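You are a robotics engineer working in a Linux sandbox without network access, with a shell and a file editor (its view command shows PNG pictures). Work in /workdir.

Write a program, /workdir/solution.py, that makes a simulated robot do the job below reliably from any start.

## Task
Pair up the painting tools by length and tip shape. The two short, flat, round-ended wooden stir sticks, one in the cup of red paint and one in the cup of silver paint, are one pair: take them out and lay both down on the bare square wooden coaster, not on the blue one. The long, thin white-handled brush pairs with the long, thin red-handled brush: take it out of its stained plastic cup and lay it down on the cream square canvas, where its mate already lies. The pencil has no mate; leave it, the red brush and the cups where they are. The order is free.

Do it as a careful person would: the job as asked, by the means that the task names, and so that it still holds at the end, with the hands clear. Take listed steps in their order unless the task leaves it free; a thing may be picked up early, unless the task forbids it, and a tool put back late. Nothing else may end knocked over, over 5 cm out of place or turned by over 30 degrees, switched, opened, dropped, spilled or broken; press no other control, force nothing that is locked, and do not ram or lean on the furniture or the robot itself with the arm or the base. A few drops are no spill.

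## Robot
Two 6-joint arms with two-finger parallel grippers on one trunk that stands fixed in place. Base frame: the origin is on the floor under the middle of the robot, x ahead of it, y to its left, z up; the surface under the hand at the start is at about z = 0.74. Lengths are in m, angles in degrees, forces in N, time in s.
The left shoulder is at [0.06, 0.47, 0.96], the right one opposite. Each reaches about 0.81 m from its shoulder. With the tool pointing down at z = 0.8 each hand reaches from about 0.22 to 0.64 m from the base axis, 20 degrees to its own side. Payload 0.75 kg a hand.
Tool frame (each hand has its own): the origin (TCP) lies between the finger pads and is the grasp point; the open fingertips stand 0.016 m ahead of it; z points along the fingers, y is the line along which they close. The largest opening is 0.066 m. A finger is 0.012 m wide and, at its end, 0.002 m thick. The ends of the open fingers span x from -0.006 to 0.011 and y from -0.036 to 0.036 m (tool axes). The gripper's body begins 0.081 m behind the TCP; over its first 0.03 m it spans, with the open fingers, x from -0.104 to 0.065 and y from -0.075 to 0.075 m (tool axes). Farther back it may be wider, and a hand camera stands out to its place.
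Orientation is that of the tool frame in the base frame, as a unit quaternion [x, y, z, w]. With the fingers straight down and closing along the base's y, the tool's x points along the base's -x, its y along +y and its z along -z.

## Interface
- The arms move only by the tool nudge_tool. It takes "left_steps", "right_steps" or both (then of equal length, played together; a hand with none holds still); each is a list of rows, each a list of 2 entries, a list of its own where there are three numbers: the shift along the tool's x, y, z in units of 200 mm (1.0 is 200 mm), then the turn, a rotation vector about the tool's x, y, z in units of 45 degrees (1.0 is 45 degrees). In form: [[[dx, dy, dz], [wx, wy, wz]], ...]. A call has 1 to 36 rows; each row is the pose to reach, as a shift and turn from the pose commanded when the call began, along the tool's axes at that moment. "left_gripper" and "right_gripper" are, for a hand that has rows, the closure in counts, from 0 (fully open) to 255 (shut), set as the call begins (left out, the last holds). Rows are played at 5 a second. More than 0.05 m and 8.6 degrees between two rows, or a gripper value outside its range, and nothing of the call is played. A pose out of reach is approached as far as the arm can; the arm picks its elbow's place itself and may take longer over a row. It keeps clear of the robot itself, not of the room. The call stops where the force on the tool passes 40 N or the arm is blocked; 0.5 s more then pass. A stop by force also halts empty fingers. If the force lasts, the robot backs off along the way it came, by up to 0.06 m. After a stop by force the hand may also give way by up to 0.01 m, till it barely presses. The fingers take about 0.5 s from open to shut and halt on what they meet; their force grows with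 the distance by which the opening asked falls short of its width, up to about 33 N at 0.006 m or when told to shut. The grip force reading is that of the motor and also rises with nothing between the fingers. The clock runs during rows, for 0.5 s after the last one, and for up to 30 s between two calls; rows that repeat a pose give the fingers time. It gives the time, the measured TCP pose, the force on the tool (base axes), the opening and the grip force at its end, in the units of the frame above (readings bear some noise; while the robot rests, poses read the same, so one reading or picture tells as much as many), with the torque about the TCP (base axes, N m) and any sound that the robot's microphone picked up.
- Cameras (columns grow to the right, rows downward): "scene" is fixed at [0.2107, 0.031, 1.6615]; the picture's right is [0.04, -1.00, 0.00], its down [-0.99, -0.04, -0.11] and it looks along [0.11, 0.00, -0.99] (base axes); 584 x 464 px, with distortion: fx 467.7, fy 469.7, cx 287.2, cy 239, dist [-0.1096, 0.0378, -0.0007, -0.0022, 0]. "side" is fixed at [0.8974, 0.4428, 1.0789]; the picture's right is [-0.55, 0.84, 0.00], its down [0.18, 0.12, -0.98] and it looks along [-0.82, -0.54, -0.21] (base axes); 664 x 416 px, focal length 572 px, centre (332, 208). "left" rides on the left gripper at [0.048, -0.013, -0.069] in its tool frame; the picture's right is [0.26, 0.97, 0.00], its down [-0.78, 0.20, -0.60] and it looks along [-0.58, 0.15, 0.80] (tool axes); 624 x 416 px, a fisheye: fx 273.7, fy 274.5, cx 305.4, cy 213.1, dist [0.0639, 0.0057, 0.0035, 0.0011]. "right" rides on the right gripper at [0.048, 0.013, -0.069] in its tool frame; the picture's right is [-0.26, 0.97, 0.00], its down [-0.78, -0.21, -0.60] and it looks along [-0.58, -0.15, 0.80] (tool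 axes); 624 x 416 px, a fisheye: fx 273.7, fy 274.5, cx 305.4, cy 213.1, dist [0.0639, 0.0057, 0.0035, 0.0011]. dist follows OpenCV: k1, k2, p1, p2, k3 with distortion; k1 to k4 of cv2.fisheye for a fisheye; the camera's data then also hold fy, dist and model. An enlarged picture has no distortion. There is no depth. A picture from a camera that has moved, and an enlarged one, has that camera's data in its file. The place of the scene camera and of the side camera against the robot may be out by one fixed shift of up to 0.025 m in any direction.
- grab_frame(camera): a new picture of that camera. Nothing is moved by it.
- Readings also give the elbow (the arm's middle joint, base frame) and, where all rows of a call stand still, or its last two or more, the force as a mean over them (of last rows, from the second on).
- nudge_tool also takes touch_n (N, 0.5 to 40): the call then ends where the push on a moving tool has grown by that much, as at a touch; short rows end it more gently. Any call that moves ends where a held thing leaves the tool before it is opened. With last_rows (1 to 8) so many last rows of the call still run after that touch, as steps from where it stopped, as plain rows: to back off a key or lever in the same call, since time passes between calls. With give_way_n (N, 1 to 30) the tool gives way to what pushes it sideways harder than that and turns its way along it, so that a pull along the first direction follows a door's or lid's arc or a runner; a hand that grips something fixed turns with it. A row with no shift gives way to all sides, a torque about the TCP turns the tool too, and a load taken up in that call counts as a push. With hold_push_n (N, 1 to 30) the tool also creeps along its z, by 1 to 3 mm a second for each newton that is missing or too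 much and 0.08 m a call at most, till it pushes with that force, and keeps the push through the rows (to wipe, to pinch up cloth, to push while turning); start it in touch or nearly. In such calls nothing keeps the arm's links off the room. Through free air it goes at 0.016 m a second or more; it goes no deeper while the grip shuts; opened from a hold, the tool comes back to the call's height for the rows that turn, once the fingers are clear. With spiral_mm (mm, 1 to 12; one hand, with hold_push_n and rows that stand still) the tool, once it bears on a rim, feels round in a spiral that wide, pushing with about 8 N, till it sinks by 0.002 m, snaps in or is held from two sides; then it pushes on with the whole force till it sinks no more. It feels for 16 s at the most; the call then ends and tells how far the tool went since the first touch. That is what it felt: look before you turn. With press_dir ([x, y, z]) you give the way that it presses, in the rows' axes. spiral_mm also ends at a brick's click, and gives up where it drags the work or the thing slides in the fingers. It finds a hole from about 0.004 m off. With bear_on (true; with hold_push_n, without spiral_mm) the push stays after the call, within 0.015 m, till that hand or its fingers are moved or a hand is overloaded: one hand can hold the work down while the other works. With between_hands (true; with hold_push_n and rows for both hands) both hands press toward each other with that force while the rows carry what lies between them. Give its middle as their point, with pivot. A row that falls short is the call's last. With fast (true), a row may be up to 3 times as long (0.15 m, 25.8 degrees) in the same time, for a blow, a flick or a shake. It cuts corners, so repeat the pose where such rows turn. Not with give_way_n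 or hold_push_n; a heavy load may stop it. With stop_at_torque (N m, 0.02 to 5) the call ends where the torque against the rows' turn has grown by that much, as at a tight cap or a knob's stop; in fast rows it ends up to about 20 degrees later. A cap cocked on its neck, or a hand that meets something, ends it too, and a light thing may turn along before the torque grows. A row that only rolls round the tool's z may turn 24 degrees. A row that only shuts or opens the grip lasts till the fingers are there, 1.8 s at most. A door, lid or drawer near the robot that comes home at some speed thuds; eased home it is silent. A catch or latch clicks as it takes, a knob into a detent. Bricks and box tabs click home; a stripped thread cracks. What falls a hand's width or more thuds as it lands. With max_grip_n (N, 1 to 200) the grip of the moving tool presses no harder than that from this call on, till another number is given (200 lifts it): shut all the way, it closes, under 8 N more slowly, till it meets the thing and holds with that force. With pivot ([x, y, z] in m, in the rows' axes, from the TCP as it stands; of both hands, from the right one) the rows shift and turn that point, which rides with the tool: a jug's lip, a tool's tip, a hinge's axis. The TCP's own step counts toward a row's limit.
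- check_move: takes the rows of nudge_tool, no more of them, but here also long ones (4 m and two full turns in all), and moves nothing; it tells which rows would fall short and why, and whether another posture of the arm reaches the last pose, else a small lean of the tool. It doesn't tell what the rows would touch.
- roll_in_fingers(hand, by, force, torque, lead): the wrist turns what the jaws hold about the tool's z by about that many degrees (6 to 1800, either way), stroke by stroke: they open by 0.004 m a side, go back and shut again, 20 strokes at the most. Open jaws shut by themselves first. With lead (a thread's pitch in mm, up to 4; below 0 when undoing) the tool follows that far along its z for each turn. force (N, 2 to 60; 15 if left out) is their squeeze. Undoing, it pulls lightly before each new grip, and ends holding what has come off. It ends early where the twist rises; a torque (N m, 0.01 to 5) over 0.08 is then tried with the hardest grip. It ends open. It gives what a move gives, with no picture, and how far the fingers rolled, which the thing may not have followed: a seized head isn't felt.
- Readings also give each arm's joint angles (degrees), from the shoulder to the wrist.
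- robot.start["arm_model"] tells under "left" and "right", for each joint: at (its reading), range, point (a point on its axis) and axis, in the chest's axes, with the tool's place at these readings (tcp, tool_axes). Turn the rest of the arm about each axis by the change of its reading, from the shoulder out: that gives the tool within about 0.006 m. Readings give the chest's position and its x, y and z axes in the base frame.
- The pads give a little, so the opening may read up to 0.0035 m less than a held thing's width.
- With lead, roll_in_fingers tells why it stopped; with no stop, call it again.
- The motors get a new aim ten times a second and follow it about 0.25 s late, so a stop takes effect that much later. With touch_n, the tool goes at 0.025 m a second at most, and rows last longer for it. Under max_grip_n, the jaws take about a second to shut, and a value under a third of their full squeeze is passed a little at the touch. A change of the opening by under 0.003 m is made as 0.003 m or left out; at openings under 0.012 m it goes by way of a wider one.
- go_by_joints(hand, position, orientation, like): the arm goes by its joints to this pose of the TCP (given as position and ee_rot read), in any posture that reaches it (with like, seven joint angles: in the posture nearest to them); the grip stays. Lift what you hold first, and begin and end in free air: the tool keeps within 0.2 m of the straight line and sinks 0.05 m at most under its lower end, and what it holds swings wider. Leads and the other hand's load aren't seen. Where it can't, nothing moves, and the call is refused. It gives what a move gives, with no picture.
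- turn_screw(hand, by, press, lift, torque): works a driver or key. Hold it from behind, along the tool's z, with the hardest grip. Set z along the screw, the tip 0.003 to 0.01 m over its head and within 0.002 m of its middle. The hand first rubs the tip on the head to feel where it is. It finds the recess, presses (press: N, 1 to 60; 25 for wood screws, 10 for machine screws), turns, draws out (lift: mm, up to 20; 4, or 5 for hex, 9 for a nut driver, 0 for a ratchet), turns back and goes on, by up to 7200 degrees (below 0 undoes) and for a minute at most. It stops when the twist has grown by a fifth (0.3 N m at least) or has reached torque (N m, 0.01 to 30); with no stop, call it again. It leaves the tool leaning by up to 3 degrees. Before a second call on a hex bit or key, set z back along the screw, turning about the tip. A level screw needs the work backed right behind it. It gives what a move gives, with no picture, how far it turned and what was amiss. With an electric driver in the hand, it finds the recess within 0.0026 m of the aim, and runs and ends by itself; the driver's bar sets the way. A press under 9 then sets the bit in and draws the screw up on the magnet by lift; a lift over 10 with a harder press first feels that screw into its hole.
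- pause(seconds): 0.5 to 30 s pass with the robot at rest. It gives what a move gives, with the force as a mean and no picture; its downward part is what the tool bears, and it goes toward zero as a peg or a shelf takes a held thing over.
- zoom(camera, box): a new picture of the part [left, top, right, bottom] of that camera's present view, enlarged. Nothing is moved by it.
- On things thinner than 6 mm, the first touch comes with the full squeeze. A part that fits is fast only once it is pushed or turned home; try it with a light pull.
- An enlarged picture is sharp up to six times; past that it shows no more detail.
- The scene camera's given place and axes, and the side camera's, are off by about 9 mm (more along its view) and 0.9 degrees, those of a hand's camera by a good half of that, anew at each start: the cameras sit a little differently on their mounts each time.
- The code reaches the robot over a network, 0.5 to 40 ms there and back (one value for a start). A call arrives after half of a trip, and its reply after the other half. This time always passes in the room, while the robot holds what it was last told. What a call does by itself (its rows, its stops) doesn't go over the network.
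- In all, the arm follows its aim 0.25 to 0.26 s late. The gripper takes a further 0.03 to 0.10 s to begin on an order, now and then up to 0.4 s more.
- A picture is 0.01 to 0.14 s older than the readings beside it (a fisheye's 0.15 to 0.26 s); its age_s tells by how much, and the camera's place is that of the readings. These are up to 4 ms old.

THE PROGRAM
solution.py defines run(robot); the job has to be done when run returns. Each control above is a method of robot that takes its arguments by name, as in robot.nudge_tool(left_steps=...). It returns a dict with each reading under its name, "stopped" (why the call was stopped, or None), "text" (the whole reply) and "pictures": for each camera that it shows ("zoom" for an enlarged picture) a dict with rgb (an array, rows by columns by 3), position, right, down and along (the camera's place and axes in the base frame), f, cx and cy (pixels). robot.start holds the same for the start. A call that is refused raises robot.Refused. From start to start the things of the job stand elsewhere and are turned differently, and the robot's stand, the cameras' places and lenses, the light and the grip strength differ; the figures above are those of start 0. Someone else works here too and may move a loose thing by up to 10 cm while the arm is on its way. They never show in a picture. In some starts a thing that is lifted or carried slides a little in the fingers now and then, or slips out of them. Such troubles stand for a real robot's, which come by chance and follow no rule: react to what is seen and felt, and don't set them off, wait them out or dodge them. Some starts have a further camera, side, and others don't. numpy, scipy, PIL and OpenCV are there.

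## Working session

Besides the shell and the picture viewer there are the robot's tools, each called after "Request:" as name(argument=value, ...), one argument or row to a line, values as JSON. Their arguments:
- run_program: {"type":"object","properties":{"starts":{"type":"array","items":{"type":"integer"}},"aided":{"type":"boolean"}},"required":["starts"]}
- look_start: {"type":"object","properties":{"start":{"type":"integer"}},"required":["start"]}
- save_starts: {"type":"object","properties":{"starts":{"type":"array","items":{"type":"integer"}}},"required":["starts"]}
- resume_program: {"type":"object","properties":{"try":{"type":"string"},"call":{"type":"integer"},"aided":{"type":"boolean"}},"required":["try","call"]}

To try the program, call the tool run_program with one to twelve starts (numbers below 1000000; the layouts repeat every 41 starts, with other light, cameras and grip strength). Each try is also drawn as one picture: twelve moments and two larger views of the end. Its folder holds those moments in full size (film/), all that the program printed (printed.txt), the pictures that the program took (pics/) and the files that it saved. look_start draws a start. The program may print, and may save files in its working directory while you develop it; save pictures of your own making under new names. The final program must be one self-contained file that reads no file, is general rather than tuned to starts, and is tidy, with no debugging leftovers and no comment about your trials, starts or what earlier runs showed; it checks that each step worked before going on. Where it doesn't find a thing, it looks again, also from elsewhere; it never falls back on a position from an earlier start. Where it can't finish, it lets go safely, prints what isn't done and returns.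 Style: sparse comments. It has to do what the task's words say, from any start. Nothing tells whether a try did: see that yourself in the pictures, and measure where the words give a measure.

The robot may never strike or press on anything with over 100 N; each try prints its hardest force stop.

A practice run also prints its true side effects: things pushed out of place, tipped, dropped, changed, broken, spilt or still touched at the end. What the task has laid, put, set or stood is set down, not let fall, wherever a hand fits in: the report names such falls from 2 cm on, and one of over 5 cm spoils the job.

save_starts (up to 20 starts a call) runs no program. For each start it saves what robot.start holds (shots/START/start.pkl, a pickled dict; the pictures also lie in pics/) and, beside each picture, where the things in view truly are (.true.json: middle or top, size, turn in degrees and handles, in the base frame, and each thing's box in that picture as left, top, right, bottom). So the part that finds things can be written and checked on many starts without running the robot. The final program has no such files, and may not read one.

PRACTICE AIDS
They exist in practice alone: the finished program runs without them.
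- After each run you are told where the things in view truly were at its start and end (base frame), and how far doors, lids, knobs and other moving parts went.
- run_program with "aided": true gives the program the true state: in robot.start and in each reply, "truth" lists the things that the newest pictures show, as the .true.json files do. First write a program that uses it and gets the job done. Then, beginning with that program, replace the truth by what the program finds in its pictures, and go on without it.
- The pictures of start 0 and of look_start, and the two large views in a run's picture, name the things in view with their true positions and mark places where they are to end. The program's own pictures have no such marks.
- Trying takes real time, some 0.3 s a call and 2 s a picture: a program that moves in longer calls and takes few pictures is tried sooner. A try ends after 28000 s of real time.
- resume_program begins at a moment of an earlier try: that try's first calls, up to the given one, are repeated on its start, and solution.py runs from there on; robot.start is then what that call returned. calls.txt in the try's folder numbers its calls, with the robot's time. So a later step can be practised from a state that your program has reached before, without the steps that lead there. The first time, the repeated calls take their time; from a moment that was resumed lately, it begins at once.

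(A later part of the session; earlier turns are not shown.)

```bash
cd /workdir; cat dev/find.py
```

```text
class Overhead:
    """A view redrawn as from straight above, true for things at the height of centre."""

    def __init__(self, edges, centre, reach, cell=0.0025):
        n = np.ceil(np.broadcast_to(reach, 2) / cell).astype(int)
        fine = np.dstack(np.mgrid[-2 * n[0]:2 * n[0] + 2, -2 * n[1]:2 * n[1] + 2, 0:1][..., 0])
        points = centre + (fine - [0.5, 0.5, 0.0]) * cell / 2
        pixels = edges.view.project(points)
        size = (2 * n[1] + 1, 2 * n[0] + 1)
        self.cell, self.points = cell, cv2.resize(points, size, interpolation=cv2.INTER_AREA)
        self.image = cv2.resize(sample(edges.sharp, pixels), size, interpolation=cv2.INTER_AREA)
        self.changed = sample(edges.changed, pixels[::2, ::2])
        self.seen = cv2.erode(edges.open_at(pixels)[::2, ::2].astype(np.float32), np.ones((3, 3), np.uint8))
        gx, gy = (cv2.Sobel(self.image, cv2.CV_32F, *order) / 8 for order in ((0, 1), (1, 0)))
        self.grain = cv2.GaussianBlur(grain_of(gx, gy, 0.025) * self.seen[..., None], (0, 0), 0.8)

    def mean(self, field, offsets, weights=1.0):
        """For each cell, the mean of field at these offsets from it."""
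        cells = np.rint(offsets[:, :2] / self.cell).astype(int)
        n = np.abs(cells).max()
        kernel = np.zeros((2 * n + 1, 2 * n + 1), np.float32)
        np.add.at(kernel, tuple((cells + n).T), weights / len(cells))
        return cv2.filter2D((field * self.seen).astype(np.float32), -1, kernel, borderType=cv2.BORDER_CONSTANT)

    def edged(self, offsets, tangents):
        return sum(self.mean(self.grain[..., k], offsets, grain_along(tangents)[:, k]) for k in (0, 1))

    def peaks(self, score, azimuths, keep, apart):
        """The best places for a pattern, as (score, place, azimuth)."""
        best, which = np.full(self.seen.shape, -np.inf), np.zeros(self.seen.shape)
        for azimuth in azimuths:
            scores = score(azimuth)
            which[scores > best] = azimuth
            best = np.maximum(best, scores)
        rows, cols = np.nonzero(best == ndimage.maximum_filter(best, 2 * int(apart / self.cell) + 1))
        return [(best[rows[k], cols[k]], self.points[rows[k], cols[k]], which[rows[k], cols[k]])
                for k in np.argsort(-best[rows, cols])[:keep]]


WORK_MIDDLE, WORK_REACH = np.array([0.5, 0.0, 0.0]), (0.33, 0.62)


def workspace(frame, z):
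    return Overhead(frame, WORK_MIDDLE + UP * z, WORK_REACH)


def guess_squares(top, surface, azimuths, keep):
    colour = surface.colour(top.image)
    brush = cv2.dilate(reddish(top.image), np.ones((5, 5), np.uint8))

    def score(azimuth):
        square = Square(surface, np.zeros(3), turn(UP * np.radians(azimuth)))
        points, tangents, outward = square.sides()
        inner = top.mean(colour, square.spread(0.86, 15))
        if surface is COASTER:
            return top.edged(points, tangents) + 0.6 * inner - 0.4 * top.mean(colour, points + outward * 0.009)
        return top.edged(points, tangents) + 0.4 * inner + 0.2 * ramp(top.mean(brush, square.spread(0.9, 21)), 0, 0.02)

    return [(value, Square(surface, place, turn(UP * np.radians(azimuth))))
            for value, place, azimuth in top.peaks(score, azimuths, keep, 0.03)]


def fit_square(edges, square, spread, angle):
    """Gives the fitted square, and the support for each of its sides (0 where hidden)."""
    spread = np.r_[spread, np.radians([angle, angle, 5.0])]
    depths = [np.r_[unit(square.centre - edges.view.origin) * d * spread[2], np.zeros(3)] for d in (0.0, -1.0, 1.0)]
    x, _, support = max((edges.refine(square.shape, x, spread, (22, 14, 9, 6, 4, 3, 2.5)) for x in depths),
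                        key=itemgetter(1))
    sides = np.array([share(side) for side in np.split(support, 4)])
    LOG('  square', square.surface.name, square.centre, x[:3] * 1e3, np.degrees(x[3:]), sides, edges.shows(square.surface.colour, square.moved(x).spread(0.8)))
    return square.moved(x), sides


def find_square(camera, frame, surface):
    """Gives the square and a close-up of it in which it lies at its true height."""
    best, found = 2.9, None
    for value, guess in guess_squares(workspace(frame, surface.top), surface, np.arange(0, 90, 3.0), 5):
        LOG('  guess', surface.name, value, guess.centre)
        if value < 0.5 or best > 3.4:
            break
        edges = camera.close_up(guess.spread(1.0, 2), 0.035)
        square, sides = fit_square(edges, guess, [0.008, 0.008, 0.015], camera.doubt)
        quality, inner = sides.sum() + 2 * min(sides.min(), 0.25), square.spread(0.8, 11)
        if quality > best and edges.shows(surface.colour, inner) > 0.6 and edges.roughness(inner) < surface.roughness:
            best, found = quality, (square, edges)
    if not found:
        return None, None
    square, edges = found
    centre, level = edges.view.at_height(square.centre, surface.top), levelling(square.axes[:, 2])
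    edges.view.origin = centre + level @ (edges.view.origin - square.centre)
    edges.view.axes = level @ edges.view.axes
    square = Square(surface, centre, level @ square.axes)
    if surface is CANVAS:
        square.marks = find_marks(edges, square)
    return square, edges


def refind_coaster(camera, coaster):
    """The coaster as a hand camera sees it from just above, levelled about the hand. Also gives that turn."""
    frame, p = camera.frame(), camera.hand.p
    azimuths, fits = bearing(coaster.axes[:, 0]) + np.arange(-44, 46, 4.0), []
    for height in (-0.009, 0.0, 0.009, 0.018):
        for _, guess in guess_squares(Overhead(frame, coaster.centre + UP * height, 0.14, 0.002), COASTER, azimuths, 2):
            fitted, sides = fit_square(frame, guess, [0.008, 0.008, 0.008], camera.doubt)
            corner = np.minimum(sides, np.roll(sides, 1)).max()
            if corner > 0.45 and sides.sum() > 1.4 and frame.shows(tan, fitted.spread(0.8)) > 0.5:
                border = frame.shows(wooden, fitted.centre + 0.95 * (fitted.sides()[0] - fitted.centre))
                fits.append((sides.sum() + 1.5 * border - 20 * abs(fitted.centre[2] - coaster.centre[2]), fitted))
    if not fits:
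        return None, None
    fitted = max(fits, key=itemgetter(0))[1]
    level = levelling(fitted.axes[:, 2])
    return Square(COASTER, p + level @ (fitted.centre - p), level @ fitted.axes, coaster.marks), level


def find_marks(edges, canvas):
    """The red and the black parts of the brush that lies on the canvas, in the canvas's axes."""
    top = Overhead(edges, canvas.centre + UP * 0.004, 0.14, 0.002)
    over = (top.seen > 0) & canvas.covers(top.points, -0.008)
    return {colour: canvas.local(top.points[over & (colour(top.image) > 0.6)]) for colour in (reddish, sooty)}


def refind_canvas(camera, canvas):
    """From just above, the canvas's pale edges hardly show, so it is placed by the brush on it."""
    top = Overhead(camera.frame(), canvas.centre + UP * 0.004, 0.17, 0.002)
    matched = seen = np.zeros_like(top.seen)
    for colour, local in canvas.marks.items():
        if len(local):
            field = cv2.dilate(colour(top.image), np.ones((3, 3), np.uint8))
            matched = matched + top.mean(field - 0.7 * ndimage.uniform_filter(field, 15), local @ canvas.axes.T)
            seen = seen + top.mean(top.seen, local @ canvas.axes.T)
    distance = np.linalg.norm(top.points - canvas.centre, axis=2)
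    cell = np.unravel_index(np.argmax(matched - 0.25 * seen - 2.0 * distance), distance.shape)
    LOG('  marks', top.points[cell] - canvas.centre, matched[cell], seen[cell])
    if matched[cell] < max(0.12, 0.3 * seen[cell]):
        return None, None
    return Square(CANVAS, top.points[cell] - UP * 0.004, canvas.axes, canvas.marks), np.eye(3)


def find_cups(frame):
    """Round rims of a cup's size, each with how much it shows of every tool's paint."""
    top = workspace(frame, TABLE + PAPER_CUP.height)
    radial = heading(np.arange(0, 360, 5.0))
    rims = top.edged(np.vstack([radial * 0.024, radial * 0.027]), np.tile(np.cross(UP, radial), (2, 1)))
    cups = []
    for value, place, _ in top.peaks(lambda _: rims, (0,), 20, 0.04):
        inside = place + np.vstack([radial * 0.008, radial * 0.016])
        cups.append((value, place, {tool: max(frame.shows(tool.paint, inside - UP * depth) for depth in (0.0, 0.045))
                                    for tool in TOOLS}))
    LOG('  cups', [(round(float(v), 2), p[:2].round(3).tolist(), np.round(list(c.values()), 1).tolist()) for v, p, c in cups])
    return cups


def rank_cups(cups, tool):
    scores = [(value + 0.6 * np.sqrt(paints[tool]) - 0.3 * (max(paints.values()) - paints[tool]), place)
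              for value, place, paints in cups]
    return sorted(scores, key=itemgetter(0), reverse=True)


def seek_standing(camera, cups, tool):
    """Like the other searches, yields what might be the tool as (quality, rod)."""
    for _, place in rank_cups(cups, tool)[:4]:
        tips = np.array([Rod.leaning(tool, place, azimuth).tip for azimuth in range(0, 360, 45)])
        edges = camera.close_up(np.vstack([tips, place]), 0.012)
        rod, support = locate_rod(edges, Rod.leaning(tool, place, 0.0), [0.006, 0.006, 0.02],
                                  (camera.doubt + 1.0, camera.doubt + 1.0, 150.0))
        paint = edges.shows(tool.paint, rod.rim + heading(np.arange(0, 360, 10)) * 0.013) if tool.flat else 1.0
        rim = edges.view.at_height(rod.rim, TABLE + tool.cup.height)
        yield min(support * np.sqrt(rod.likeness(edges)), paint + 0.3), Rod.leaning(tool, rim, bearing(rod.axes[:, 0]))


def guess_lying(top, tool, keep):
    handle, mark = tool.handle(top.image), tool.mark(top.image)
    stray = reddish(top.image) * (tool.mark is not reddish)

    def score(azimuth):
        rod = Rod.through(tool, np.zeros(3), azimuth, 0.0)
        points, tangents, _ = tool.outline(rod.tip, rod.axes, UP, tool.length)
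        marked, side = rod.at(tool.marked), rod.axes[:, 1] * 0.0095
        contrast = top.mean(mark, np.vstack([marked, marked + side, marked - side]),
                            np.repeat([3.0, -1.5, -1.5], len(marked)))
        return ((top.edged(points, tangents) + 0.5 * contrast - 2 * top.mean(stray, rod.spine())).clip(min=0.0)
                * (0.2 + 0.8 * top.mean(handle, rod.at(tool.clean)))
                * (0.2 + 0.8 * ramp(top.mean(top.changed, rod.spine()), 0.1, 0.5)))

    guesses = top.peaks(score, np.arange(0, 360, 5.0), keep, 0.012)
    LOG('  lying?', tool.name, [(round(float(v), 2), p[:2].round(3).tolist(), int(a)) for v, p, a in guesses])
    return [Rod.through(tool, place, azimuth, 0.0) for value, place, azimuth in guesses if value > 0.25]


def resting(view, rod, squares):
    """The pose of a tool seen along these lines of sight: flat on a square or the table, or propped on a square."""
    tool, line = rod.tool, rod.at(np.linspace(0, rod.tool.length, 41))
    heights = np.full(2, TABLE + tool.half_thick)
    for square in squares:
        over = square.covers(np.array([view.at_height(point, square.surface.top) for point in line]))
        if over[20]:
            heights[:] = square.surface.top + tool.half_thick
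            break
        if over.any():
            k = np.flatnonzero(over)
            end, run = (0, 40 - k[-1]) if k[0] < 20 else (1, k[0])
            heights[end] += (square.surface.top - TABLE) * 40 / run
    return Rod.between(tool, view.at_height(line[0], heights[0]), view.at_height(line[-1], heights[1]))


def judge_lying(edges, guess, squares, spread, angles):
    rod, support = locate_rod(edges, guess, spread, angles)
    return support * np.sqrt(rod.likeness(edges)), resting(edges.view, rod, squares)


def seek_laid(square, edges, tool):
    top = Overhead(edges, square.centre + UP * tool.half_thick, square.surface.side / 2 + 0.07, 0.0015)
    for guess in guess_lying(top, tool, 3):
        yield judge_lying(edges, guess, [square], [0.003, 0.003, 0.004], (2.0, 2.0, 2.0))


def seek_lying(camera, frame, tool, squares):
    for guess in guess_lying(workspace(frame, TABLE + 0.01), tool, 8):
        yield judge_lying(camera.close_up(guess.extent(), 0.03), guess, squares, [0.005, 0.005, 0.025], (6.0, 6.0, 3.0))


def likeliest(candidates):
    best, found = 0.62, None
    for quality, rod in candidates:
        LOG('  candidate', rod.tool.name, rod.standing, rod.middle, round(bearing(rod.axes[:, 0])), round(np.degrees(np.arcsin(-rod.axes[2, 0]))), quality)
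        if quality > best:
            best, found = quality, rod
        if best > 0.75:
            break
    return found


def find_clutter(frame):
    """Points where something other than the bare table shows: all of them, and those of bulky things."""
    top = workspace(frame, TABLE + 0.02)
    busy = ((pale(top.image) < 0.4) & (top.seen > 0)).astype(np.uint8)
    disc = cv2.getStructuringElement(cv2.MORPH_ELLIPSE, (9, 9))
    bulky = cv2.morphologyEx(cv2.morphologyEx(busy, cv2.MORPH_CLOSE, np.ones((3, 3), np.uint8)), cv2.MORPH_OPEN, disc)
    return top.points[(busy > 0) | (top.seen == 0)], top.points[bulky > 0]


class Camera:
    """The fixed camera, shifted to agree with what the hands have measured."""

    doubt = 1.0

    def __init__(self, robot, name):
        self.robot, self.name = robot, name
        self.lens = View(robot.start["pictures"][name])
        self.shift = np.zeros(3)

    def stated(self):
        return copy.copy(self.lens)

    def corrected(self, view):
        view.origin = view.origin + self.shift
        return view

    def hidden(self, view):
        return None

    def edges(self, picture):
        view = self.corrected(View(picture))
        return Edges(view, self.hidden(view))

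    def frame(self):
        return self.edges(self.robot.grab_frame(camera=self.name)["pictures"][self.name])

    def close_up(self, points, border):
        """An enlarged picture round these points."""
        view = self.corrected(self.stated())
        pixels = view.project(np.vstack([points + sign * border * view.axes[:, k] for sign in (-1, 1) for k in (0, 1)]))
        low, high, size = pixels.min(0), pixels.max(0), np.array([view.w, view.h])
        half = np.clip((high - low).max() / 2, view.w / 12, 190)
        middle = np.clip((low + high) / 2, half, size - half)
        box = [int(v) for v in np.r_[middle - half, middle + half]]
        return self.edges(self.robot.zoom(camera=self.name, box=box)["pictures"]["zoom"])


class HandCamera(Camera):
    """A hand's camera, placed where the fingers show it to be."""

    doubt = 4.0

    def __init__(self, robot, hand):
        super().__init__(robot, hand.name)
        self.hand, self.mount, self.certainty = hand, np.zeros(6), 0.0
        self.seat = hand.axes.T @ (self.lens.origin - hand.p), hand.axes.T @ self.lens.axes

    def stated(self):
        view = copy.copy(self.lens)
        view.origin, view.axes = self.hand.p + self.hand.axes @ self.seat[0], self.hand.axes @ self.seat[1]
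        return view

    def corrected(self, view):
        view.origin = view.origin + self.hand.axes @ self.mount[:3]
        view.axes = turn(self.hand.axes @ self.mount[3:]) @ view.axes
        return view

    def hidden(self, view):
        return finger_mask(view, self.hand.p, self.hand.axes, self.hand.gap)

    def calibrate(self):
        if self.certainty < 0.8 and self.hand.gap > OPEN - 0.002:
            view = View(self.robot.grab_frame(camera=self.name)["pictures"][self.name])
            mount, certainty = fit_mount(view, self.hand.p, self.hand.axes)
            LOG('  mount', mount[:3] * 1e3, certainty)
            if certainty > max(self.certainty, 0.55):
                self.mount, self.certainty = mount, certainty
```

```bash
cd /workdir; cat dev/fit.py
```

```text
def balanced(rgb):
    """Colours relative to the white table cover."""
    pixels = rgb[::3, ::3].reshape(-1, 3)
    dim = pixels.min(1)
    bright = pixels[dim >= 0.75 * np.percentile(dim, 93)]
    return (rgb / np.maximum(np.median(bright, 0), 1.0)).astype(np.float32)


def tints(image):
    """Brightness, red over green and green over blue."""
    total = image.sum(-1) / 3 + 0.05
    return image.mean(-1), (image[..., 0] - image[..., 1]) / total, (image[..., 1] - image[..., 2]) / total


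def wooden(image):
    light, red, yellow = tints(image)
    brown = (ramp(red + yellow, 0.12, 0.22) * ramp(yellow - 0.35 * red, 0.0, 0.06)
             * ramp(red - 0.15 * yellow, -0.02, 0.03) * ramp(light, 0.12, 0.22))
    overexposed = ramp(image[..., 0], 0.95, 0.99) * ramp(yellow, 0.04, 0.1)
    return np.maximum(brown, overexposed)


def tan(image):
    """Wood, even where glare washes it out."""
    light, red, yellow = tints(image)
    washed = ramp(red + yellow, 0.06, 0.12) * ramp(yellow - 0.35 * red, -0.01, 0.015) * ramp(light, 0.6, 0.75)
    return np.maximum(wooden(image), washed)


def reddish(image):
    light, red, yellow = tints(image)
    return ramp(red - np.abs(yellow), 0.15, 0.45) * ramp(light, 0.04, 0.1)


def neutral(image):
    _, red, yellow = tints(image)
    return ramp(np.abs(red) + np.abs(yellow), 0.26, 0.14)


def pale(image):
    return neutral(image) * ramp(image.mean(-1), 0.45, 0.65)


def silvery(image):
    light, red, yellow = tints(image)
    dull_or_blue = np.maximum(ramp(light, 0.92, 0.8), ramp(red + yellow, -0.03, -0.08))
    return neutral(image) * dull_or_blue * ramp(light, 0.12, 0.22) * ramp(red + yellow, 0.2, 0.08)


def sooty(image):
    return ramp(image.max(-1), 0.7, 0.4) * (1 - reddish(image))


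def purple(image):
    _, red, yellow = tints(image)
    return ramp(np.minimum(red, -yellow), 0.0, 0.08) * (1 - reddish(image))


def grain_of(gx, gy, faint):
    """Edge directions as doubled angles, with strong and weak edges counting alike."""
    xx, yy, xy = (gx ** 2).sum(2), (gy ** 2).sum(2), (gx * gy).sum(2)
    return np.dstack([xx - yy, 2 * xy]) / (xx + yy + faint ** 2)[..., None]


def grain_along(tangents):
    return np.stack([tangents[..., 1] ** 2 - tangents[..., 0] ** 2, -2 * tangents[..., 0] * tangents[..., 1]], -1)


class Edges:
    """The edges of a view, and outlines fitted to them."""

    def __init__(self, view, hidden=None, faint=0.022):
        self.view, self.faint = view, faint
        self.sharp = balanced(view.rgb)
        self.image = cv2.GaussianBlur(self.sharp, (0, 0), 1.0)
        self.hidden = np.zeros((view.h, view.w), np.float32) if hidden is None else hidden.astype(np.float32)
        self.gx = cv2.Sobel(self.image, cv2.CV_32F, 1, 0) / 8
        self.gy = cv2.Sobel(self.image, cv2.CV_32F, 0, 1) / 8
        self.grain = grain_of(self.gx, self.gy, faint) * (1 - self.hidden)[..., None]
        self.changed = np.ones_like(self.hidden)

    def trace(self, points, tangents):
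        p = self.view.project(points)
        return p, unit(self.view.project(points + 2e-4 * tangents) - p)

    def open_at(self, p):
        return self.view.inside(p, 3) & (sample(self.hidden, p) < 0.05)

    def shows(self, colour, points):
        """How much of what is seen at these points has this colour."""
        p = self.view.project(points)
        return share(np.where(self.open_at(p), colour(sample(self.image, p)), np.nan))

    def roughness(self, points):
        p = self.view.project(points)
        return float(np.median(np.hypot(*(np.linalg.norm(sample(g, p), axis=-1) for g in (self.gx, self.gy)))))

    def glares(self, points):
        """Where the picture is so overexposed that a white thing has no edge."""
        return sample(self.view.rgb, self.view.project(points)).min(-1) > 246

    def scan(self, shape, seeds, anchor, radius, keep=5, step=3):
        """Slides each seed across the picture. Gives the best seeds with their shifts."""
        view = self.view
        scale = view.f[0] / ((anchor - view.origin) @ view.axes[:, 2])
        n = int(np.clip(radius * scale, step, 240) / step)
        pad = 2 * n * step + step
        grain = np.pad(cv2.GaussianBlur(self.grain, (0, 0), step * 0.8), ((pad, pad), (pad, pad), (0, 0)))
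        scores = np.zeros((len(seeds), 2 * n + 1, 2 * n + 1), np.float32)
        for score, x in zip(scores, seeds):
            points, tangents, weights = shape(x, view.origin)
            p, t = self.trace(points, tangents)
            near = view.inside(p, -n * step)
            for (u, v), (a, b) in zip(np.rint(p[near]).astype(int) + pad, (grain_along(t) * weights[:, None])[near]):
                patch = grain[v - n * step:v + n * step + 1:step, u - n * step:u + n * step + 1:step]
                score += patch[..., 0] * a + patch[..., 1] * b
        best, which = scores.max(0), scores.argmax(0)
        rows, cols = np.nonzero(best == ndimage.maximum_filter(best, 5))
        return [(np.array(seeds[which[rows[k], cols[k]]], float),
                 view.axes[:, :2] @ [cols[k] - n, rows[k] - n] * step / scale)
                for k in np.argsort(-best[rows, cols])[:keep]]

    def rank(self, points, tangents, weights):
        """Scores many placements of one outline at once."""
        p, t = self.trace(points, tangents)
        match = (sample(cv2.GaussianBlur(self.grain, (0, 0), 2.5), p) * grain_along(t)).sum(-1)
        return (match * self.view.inside(p)) @ weights

    def nearest(self, p, t, radius):
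        normal = np.column_stack([-t[:, 1], t[:, 0]])
        offsets = np.arange(-radius - 0.5, radius + 0.6, 0.5)
        line = p[:, None] + normal[:, None] * offsets[:, None]
        slope = sum(sample(self.gx, line + k * t[:, None]) * normal[:, None, :1]
                    + sample(self.gy, line + k * t[:, None]) * normal[:, None, 1:] for k in (-2.0, 0.0, 2.0)) / 3
        size = np.linalg.norm(slope, axis=2)
        before, here, after = size[:, :-2], size[:, 1:-1], size[:, 2:]
        merit = (here >= before) * (here > after) * here / (here + 2 * self.faint)
        i, k = np.arange(len(p)), (merit * np.exp(-0.6 * (offsets[1:-1] / radius) ** 2)).argmax(1)
        fine = 0.25 * (before[i, k] - after[i, k]) / np.minimum(before[i, k] - 2 * here[i, k] + after[i, k], -1e-9)
        return normal, offsets[1:-1][k] + np.clip(fine, -0.5, 0.5), ramp(merit[i, k], 0.12, 0.4)

    def refine(self, shape, x, spread, radii=(9, 6, 4, 3, 2.5, 2.5)):
        """Gives the fitted parameters, a score and how well each point lies on an edge (nan if hidden)."""
        x, eye = np.array(x, float), self.view.origin
        for radius in radii:
            points, tangents, weights = shape(x, eye)
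            p, t = self.trace(points, tangents)
            normal, offset, trust = self.nearest(p, t, radius)
            trust = trust * weights * self.open_at(p)
            jacobian = np.column_stack([((self.view.project(shape(x + d, eye)[0]) - p) * normal).sum(1) / 0.01
                                        for d in np.diag(spread * 0.01)])
            move, soft = np.zeros(len(x)), max(0.8, radius / 3.5)
            for k in range(4):
                miss = offset - jacobian @ move
                w = trust / (1 + (miss / soft) ** 2 * (k > 0)) / (2.0 * soft) ** 2
                move = np.linalg.solve(jacobian.T @ (w[:, None] * jacobian) + np.eye(len(x)),
                                       jacobian.T @ (w * offset) - x / spread)
            x = x + move * spread
        points, tangents, weights = shape(x, eye)
        p, t = self.trace(points, tangents)
        _, offset, trust = self.nearest(p, t, 3.0)
        support = np.where(self.open_at(p), trust * np.exp(-0.5 * (offset / 1.5) ** 2), np.nan)
        return x, float(np.nansum(support * weights) - 0.5 * np.sum((x / spread) ** 2)), support


def share(support):
    seen = np.isfinite(support)
    return float(support[seen].mean()) if seen.sum() >= 4 else 0.0


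Surface = namedtuple("Surface", "name side top colour roughness")
COASTER = Surface("wooden coaster", 0.095, TABLE + 0.006, wooden, 0.02)
CANVAS = Surface("canvas", 0.2, TABLE + 0.036, pale, np.inf)

Cup = namedtuple("Cup", "radius height bead")
PAPER_CUP, PLASTIC_CUP = Cup(0.028, 0.055, 0.001), Cup(0.027, 0.06, 0.001)


class Stick:
    """The build of a tool, measured from its clean end, and how it leans in a cup."""

    flat, length, half_thick = True, 0.114, 0.001
    profile = ([0.0, 0.114], [0.00475, 0.00475])
    cup, tilt, middle, in_view = PAPER_CUP, 36.0, (0.0175, 0.051), 0.058
    grip, spacing, goal = 0.02, 0.026, COASTER
    clean, marked = np.linspace(0.004, 0.05, 12), np.linspace(0.08, 0.108, 12)

    def __init__(self, name, handle, mark, paint):
        self.name, self.handle, self.mark, self.paint = name, handle, mark, paint

    def outline(self, tip, axes, eye, length):
        """axes: x from the clean end toward the other, y across, z out of the upper face."""
        ends = [(tip, -1.0)] + ([(tip + axes[:, 0] * self.length, 1.0)] if length >= self.length and self.flat else [])
        s = np.linspace(0.005, min(length, self.length - 0.005), int(length / 0.0025))
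        half, wide = np.interp(s, *self.profile)[:, None], self.profile[1][0]
        spine = tip + s[:, None] * axes[:, 0]
        across = axes[:, 1] if self.flat else unit(np.cross(eye - tip, axes[:, 0]))
        points = [spine + across * half, spine - across * half]
        tangents = [np.tile(axes[:, 0], (2 * len(s), 1))]
        outward = [np.tile(across, (len(s), 1)), np.tile(-across, (len(s), 1))]
        a = np.radians(np.linspace(-66, 66, 7))[:, None]
        for end, sign in ends:
            out, deep = (sign * axes[:, 0], 0.0045) if self.flat else (unit(np.cross(eye - tip, across)), wide)
            points.append(end - sign * axes[:, 0] * deep + out * deep * np.cos(a) + across * wide * np.sin(a))
            tangents.append(unit(across * wide * np.cos(a) - out * deep * np.sin(a)))
            outward.append(out * wide * np.cos(a) + across * deep * np.sin(a))
        points, outward = np.vstack(points), np.vstack(outward)
        if self.flat:
            sight = unit(eye - points)
            lean = -(sight * unit(outward)).sum(1) * np.sign(sight @ axes[:, 2])
            points = points + np.clip(lean * 30, -1, 1)[:, None] * self.half_thick * axes[:, 2]
        return points, np.vstack(tangents), np.r_[np.ones(2 * len(s)), np.full(len(points) - 2 * len(s), 2.0)]


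class Brush(Stick):
    flat, length, half_thick = False, 0.16, 0.004
    profile = ([0.0, 0.01, 0.03, 0.05, 0.07, 0.09, 0.094, 0.148, 0.16],
               [0.0024, 0.0029, 0.0035, 0.0039, 0.004, 0.004, 0.0038, 0.0033, 0.001])
    cup, tilt, middle, in_view = PLASTIC_CUP, 30.0, (0.0253, 0.074), 0.116
    grip, spacing, goal = 0.05, 0.042, CANVAS
    clean, marked = np.linspace(0.008, 0.08, 12), np.r_[np.linspace(0.096, 0.114, 7), np.linspace(0.146, 0.153, 4)]


TOOLS = (Brush("white brush", pale, sooty, purple),
         Stick("silver stir stick", tan, silvery, sooty),
         Stick("red stir stick", tan, reddish, reddish))


class Rod:
    """Where a tool is: its clean end, its axes and the middle of its cup's rim, if it stands in one."""

    def __init__(self, tool, tip, axes, rim=None, upright=np.eye(3)):
        self.tool, self.tip, self.axes, self.rim, self.upright = tool, tip, axes, rim, upright
        self.standing = rim is not None
        self.middle = self.at(tool.length / 2)

    @staticmethod
    def through(tool, middle, azimuth, slope, rim=None):
        axes = turn(UP * np.radians(azimuth)) @ turn([0.0, np.radians(slope), 0.0])
        return Rod(tool, middle - axes[:, 0] * tool.length / 2, axes, rim)

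    @staticmethod
    def between(tool, tip, end):
        return Rod.through(tool, (tip + end) / 2, bearing(end - tip), np.degrees(np.arcsin(unit(tip - end)[2])))

    @staticmethod
    def leaning(tool, place, azimuth):
        foot = np.r_[place[:2], TABLE]
        middle = foot - heading(azimuth) * tool.middle[0] + UP * tool.middle[1]
        return Rod.through(tool, middle, azimuth, 90 - tool.tilt, foot + UP * tool.cup.height)

    def at(self, distance):
        return self.tip + np.multiply.outer(distance, self.axes[:, 0])

    def spine(self):
        return self.at(np.linspace(0, self.tool.length, 17))

    def extent(self):
        if not self.standing:
            return self.spine()
        return np.vstack([self.tip, self.rim + heading(np.arange(0, 360, 45)) * self.tool.cup.radius])

    def moved(self, x):
        pivot, spin = self.rim if self.standing else self.middle, turn(x[3:6])
        return Rod(self.tool, pivot + x[:3] + spin @ (self.tip - pivot), spin @ self.axes @ turn([x[6], 0.0, 0.0]),
                   pivot + x[:3] if self.standing else None, spin @ self.upright)

    def shape(self, x, eye):
        rod, tool = self.moved(x), self.tool
        points, tangents, weights = tool.outline(rod.tip, rod.axes, eye, tool.in_view if rod.standing else tool.length)
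        if rod.standing:
            ring, along, ones = rim_outline(rod.rim + x[7:10], rod.upright, tool.cup, x[10:12], eye)
            return np.vstack([points, ring]), np.vstack([tangents, along]), np.r_[weights, ones / 2]
        return points, tangents, weights

    def likeness(self, edges):
        """How well the colours along it suit the tool."""
        clean = edges.shows(self.tool.handle, self.at(self.tool.clean))
        marked = self.tool.marked[self.tool.marked < (self.tool.in_view if self.standing else np.inf)]
        if not len(marked):
            return clean
        return min(clean, edges.shows(self.tool.mark, self.at(marked)), 1 - self.stray_red(edges))

    def stray_red(self, edges):
        """Red where the tool has none, on it or past its painted end, marks the red brush."""
        line = self.spine()
        if self.tool.mark is reddish:
            line = self.at(np.r_[self.tool.clean, self.tool.length + np.linspace(0.006, 0.02, 6)])
        return float(ramp(edges.shows(reddish, line), 0.08, 0.24))

    def runs_along(self, other):
        return (not self.standing and not other.standing and abs(self.axes[:, 0] @ other.axes[:, 0]) > 0.97
                and np.linalg.norm((other.spine() - self.middle)[:, :2], axis=1).min() < 0.025)


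RIM_POINTS = 72


def rim_outline(centre, axes, cup, oval, eye):
    a = np.linspace(0, 2 * np.pi, RIM_POINTS // 2, endpoint=False)[:, None]
    ring = centre + (axes[:, 0] * np.cos(a) + axes[:, 1] * np.sin(a)) * (
        cup.radius + oval[0] * np.cos(2 * a) + oval[1] * np.sin(2 * a))
    along = axes[:, 1] * np.cos(a) - axes[:, 0] * np.sin(a)
    out = unit(np.cross(along, eye - ring)) * cup.bead
    return np.vstack([ring + out, ring - out]), np.vstack([along, along]), np.ones(RIM_POINTS)


def locate_rod(edges, rod, spread, angles):
    """Fits a tool, with its cup's rim, near where it is expected. Gives it and the support for the fit."""
    eye, tool, angles = edges.view.origin, rod.tool, np.radians(np.broadcast_to(angles, 3))
    radius = 2.2 * spread[0] + 0.1 * angles[0]
    spread = np.r_[spread, angles, 0.12 if tool.flat else 1e-3]
    starts = []
    if rod.standing:
        spread = np.r_[spread, [0.0015] * 3, 0.001, 0.001]
        points, tangents, weights = tool.outline(rod.tip, rod.axes, eye, tool.in_view)
        spins = np.random.default_rng(0).normal(0, 1.3, (4000, 3)) * angles
        spins[:, 2] = wrap(spins[:, 2], 2 * np.pi)
        turns = Rotation.from_rotvec(spins).as_matrix().transpose(0, 2, 1)

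        def rim(x, _):
            return rim_outline(rod.rim + x[:3], rod.upright, tool.cup, x[3:], eye)

        seeds = [np.r_[unit(rod.rim - eye) * d, 0, 0] for d in np.linspace(-0.7, 0.7, 7) * radius]
        for x, shift in edges.scan(rim, seeds, rod.rim, radius, keep=4):
            x[:3] += shift
            x = edges.refine(rim, x, np.r_[spread[:3] + 0.05 * angles[0], 0.001, 0.001], (6, 4, 3))[0]
            scores = edges.rank(rod.rim + x[:3] + (points - rod.rim) @ turns, tangents @ turns, weights)
            for k in np.argsort(0.3 * ((spins / angles) ** 2).sum(1) - scores)[:2]:
                starts.append(np.r_[x[:3], spins[k], np.zeros(4), turn(-2 * UP * spins[k, 2])[:2, :2] @ x[3:]])
    else:
        seeds = [np.r_[unit(rod.middle - eye) * d * spread[2], rod.axes[:, 1] * b * angles[0] + UP * a * angles[2], 0]
                 for d in (-1.5, 0.0, 1.5) for a in np.linspace(-2, 2, 9) for b in (-1.2, 0.0, 1.2)]
        for x, shift in edges.scan(rod.shape, seeds, rod.middle, radius, keep=8):
            x[:3] += shift
            starts.append(x)

    def merit(fit):
        return fit[1] + 25 * rod.moved(fit[0]).likeness(edges)

    best = max((edges.refine(rod.shape, x, spread) for x in starts), key=merit)
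    if not rod.standing:
        # A lying tool's shadow has much the same outline, so the places to either side are tried too.
        across = np.r_[unit(np.cross(rod.moved(best[0]).axes[:, 0], eye - rod.middle)), np.zeros(4)]
        starts = [best[0] + across * d for d in (-0.009, -0.005, 0.005, 0.009)] + [np.zeros(7)]
        best = max([best] + [edges.refine(rod.shape, x, spread, (5, 4, 3, 2.5)) for x in starts], key=merit)
    x, _, support = best
    if rod.standing and tool.handle is pale:
        washed = edges.glares(rod.shape(x, eye)[0]) & (support < 0.5)
        support[np.flatnonzero(washed[:-RIM_POINTS])] = np.nan
    LOG('  rod', tool.name, x[:3] * 1e3, np.degrees(x[3:7]), share(support[:-RIM_POINTS] if rod.standing else support), share(support[-RIM_POINTS:]) if rod.standing else '', 'like', rod.moved(x).likeness(edges))
    if rod.standing:
        return rod.moved(x), min(share(support[:-RIM_POINTS]), 1.6 * share(support[-RIM_POINTS:]))
    LOG('    ends', np.round([share(support[-14:-7]), share(support[-7:])], 2))
    return rod.moved(x), min(share(support), share(support[-14:]) + 0.15 if tool.flat else 1.0, 1 - rod.moved(x).stray_red(edges))


class Square:
    """The coaster or the canvas, by the middle of its top."""

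    def __init__(self, surface, centre, axes, marks=None):
        self.surface, self.centre, self.axes, self.marks = surface, centre, axes, marks or {}

    def place(self, local):
        return self.centre + local @ self.axes.T

    def local(self, points):
        return (points - self.centre) @ self.axes

    def covers(self, points, border=0.0):
        return np.abs(self.local(points)[..., :2]).max(-1) < self.surface.side / 2 + border

    def spread(self, part, count=7):
        steps = np.linspace(-0.5, 0.5, count) * part * self.surface.side
        return self.place(lattice(steps, steps, (0.0,)))

    def load(self):
        """Points along the marked brush, which runs on past its marks at both ends."""
        local = np.vstack([*self.marks.values(), np.zeros((0, 3))])[::4]
        if len(local) > 2:
            local = np.vstack([local + main_axis(local) * d for d in (-0.05, 0.0, 0.05)])
        return self.place(local)

    def moved(self, x):
        return Square(self.surface, self.centre + x[:3], turn(x[3:6]) @ self.axes, self.marks)

    def sides(self):
        outward = np.repeat(heading(np.arange(0, 360, 90)), 20, 0) @ self.axes.T
        tangents = np.cross(self.axes[:, 2], outward)
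        steps = np.tile(np.linspace(-0.46, 0.46, 20), 4)[:, None]
        return self.centre + (outward / 2 + tangents * steps) * self.surface.side, tangents, outward

    def shape(self, x, eye):
        square = self.moved(x)
        points, tangents, outward = square.sides()
        facing = ((eye - self.centre) * outward).sum(1) > self.surface.side / 2
        drop = facing[:, None] * (self.surface.top - TABLE) * square.axes[:, 2]
        return points - drop, tangents, np.ones(len(points))


FINGER_SECTIONS = [(0.005, 0.002, FINGER_TIP), (0.009, 0.0065, 0.001), (0.013, 0.011, -0.014), (0.017, 0.02, -0.028),
                   (0.021, 0.028, -0.042)]


def finger_hulls(gap):
    return np.array([np.vstack([lattice((-x, 0.0, x), side * (gap / 2 + np.array([0.0, y])), (z,))
                                for x, y, z in FINGER_SECTIONS]) for side in (-1, 1)])


def finger_mask(view, p, axes, gap):
    mask = np.zeros((view.h, view.w), np.uint8)
    for hull in finger_hulls(gap):
        pixels = np.clip(view.project(p + hull @ axes.T), -5e3, 5e3)
        cv2.fillConvexPoly(mask, cv2.convexHull(np.rint(pixels).astype(np.int32)), 1)
    return cv2.dilate(mask, np.ones((11, 11), np.uint8))


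def fingertip_outline():
    points, tangents, y = [], [], OPEN / 2
    lines = (((0.005, y, FINGER_TIP), (-0.005, y, FINGER_TIP), 0.2, 5),
             ((0.005, y + 0.0008, FINGER_TIP), (0.0123, y + 0.01, -0.014), 0.05, 10),
             ((-0.005, y, FINGER_TIP), (-0.013, y + 0.0015, -0.014), 0.05, 10))
    for side in (-1, 1):
        for a, b, first, count in lines:
            a, b = np.multiply(a, (1, side, 1)), np.multiply(b, (1, side, 1))
            points += [a + (b - a) * t for t in np.linspace(first, 0.8, count)]
            tangents += [unit(b - a)] * count
    return np.array(points), np.array(tangents)


def fit_mount(view, p, axes):
    """How a hand camera lies against its stated place, seen from the open fingers: a shift and a turn in tool axes."""
    points, tangents = fingertip_outline()
    eye = axes.T @ (view.origin - p)

    def shape(x, _):
        spin = turn(x[3:6])
        return p + ((points - eye - x[:3]) @ spin + eye) @ axes.T, tangents @ spin @ axes.T, np.ones(len(points))

    edges = Edges(view, faint=0.1)
    seeds = [np.r_[axes.T @ view.axes[:, 2] * d, np.zeros(3)] for d in np.arange(-0.021, 0.022, 0.003)]
    fits = []
    for x, shift in edges.scan(shape, seeds, p + axes[:, 2] * FINGER_TIP, 0.014, step=2):
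        x[:3] -= axes.T @ shift
        fits.append(edges.refine(shape, x, np.repeat([0.006, 0.007], 3), (5, 4, 3, 2.5, 2.5)))
    x, _, support = max(fits, key=itemgetter(1))
    return x, min(share(half) for half in np.split(support, 2))
```

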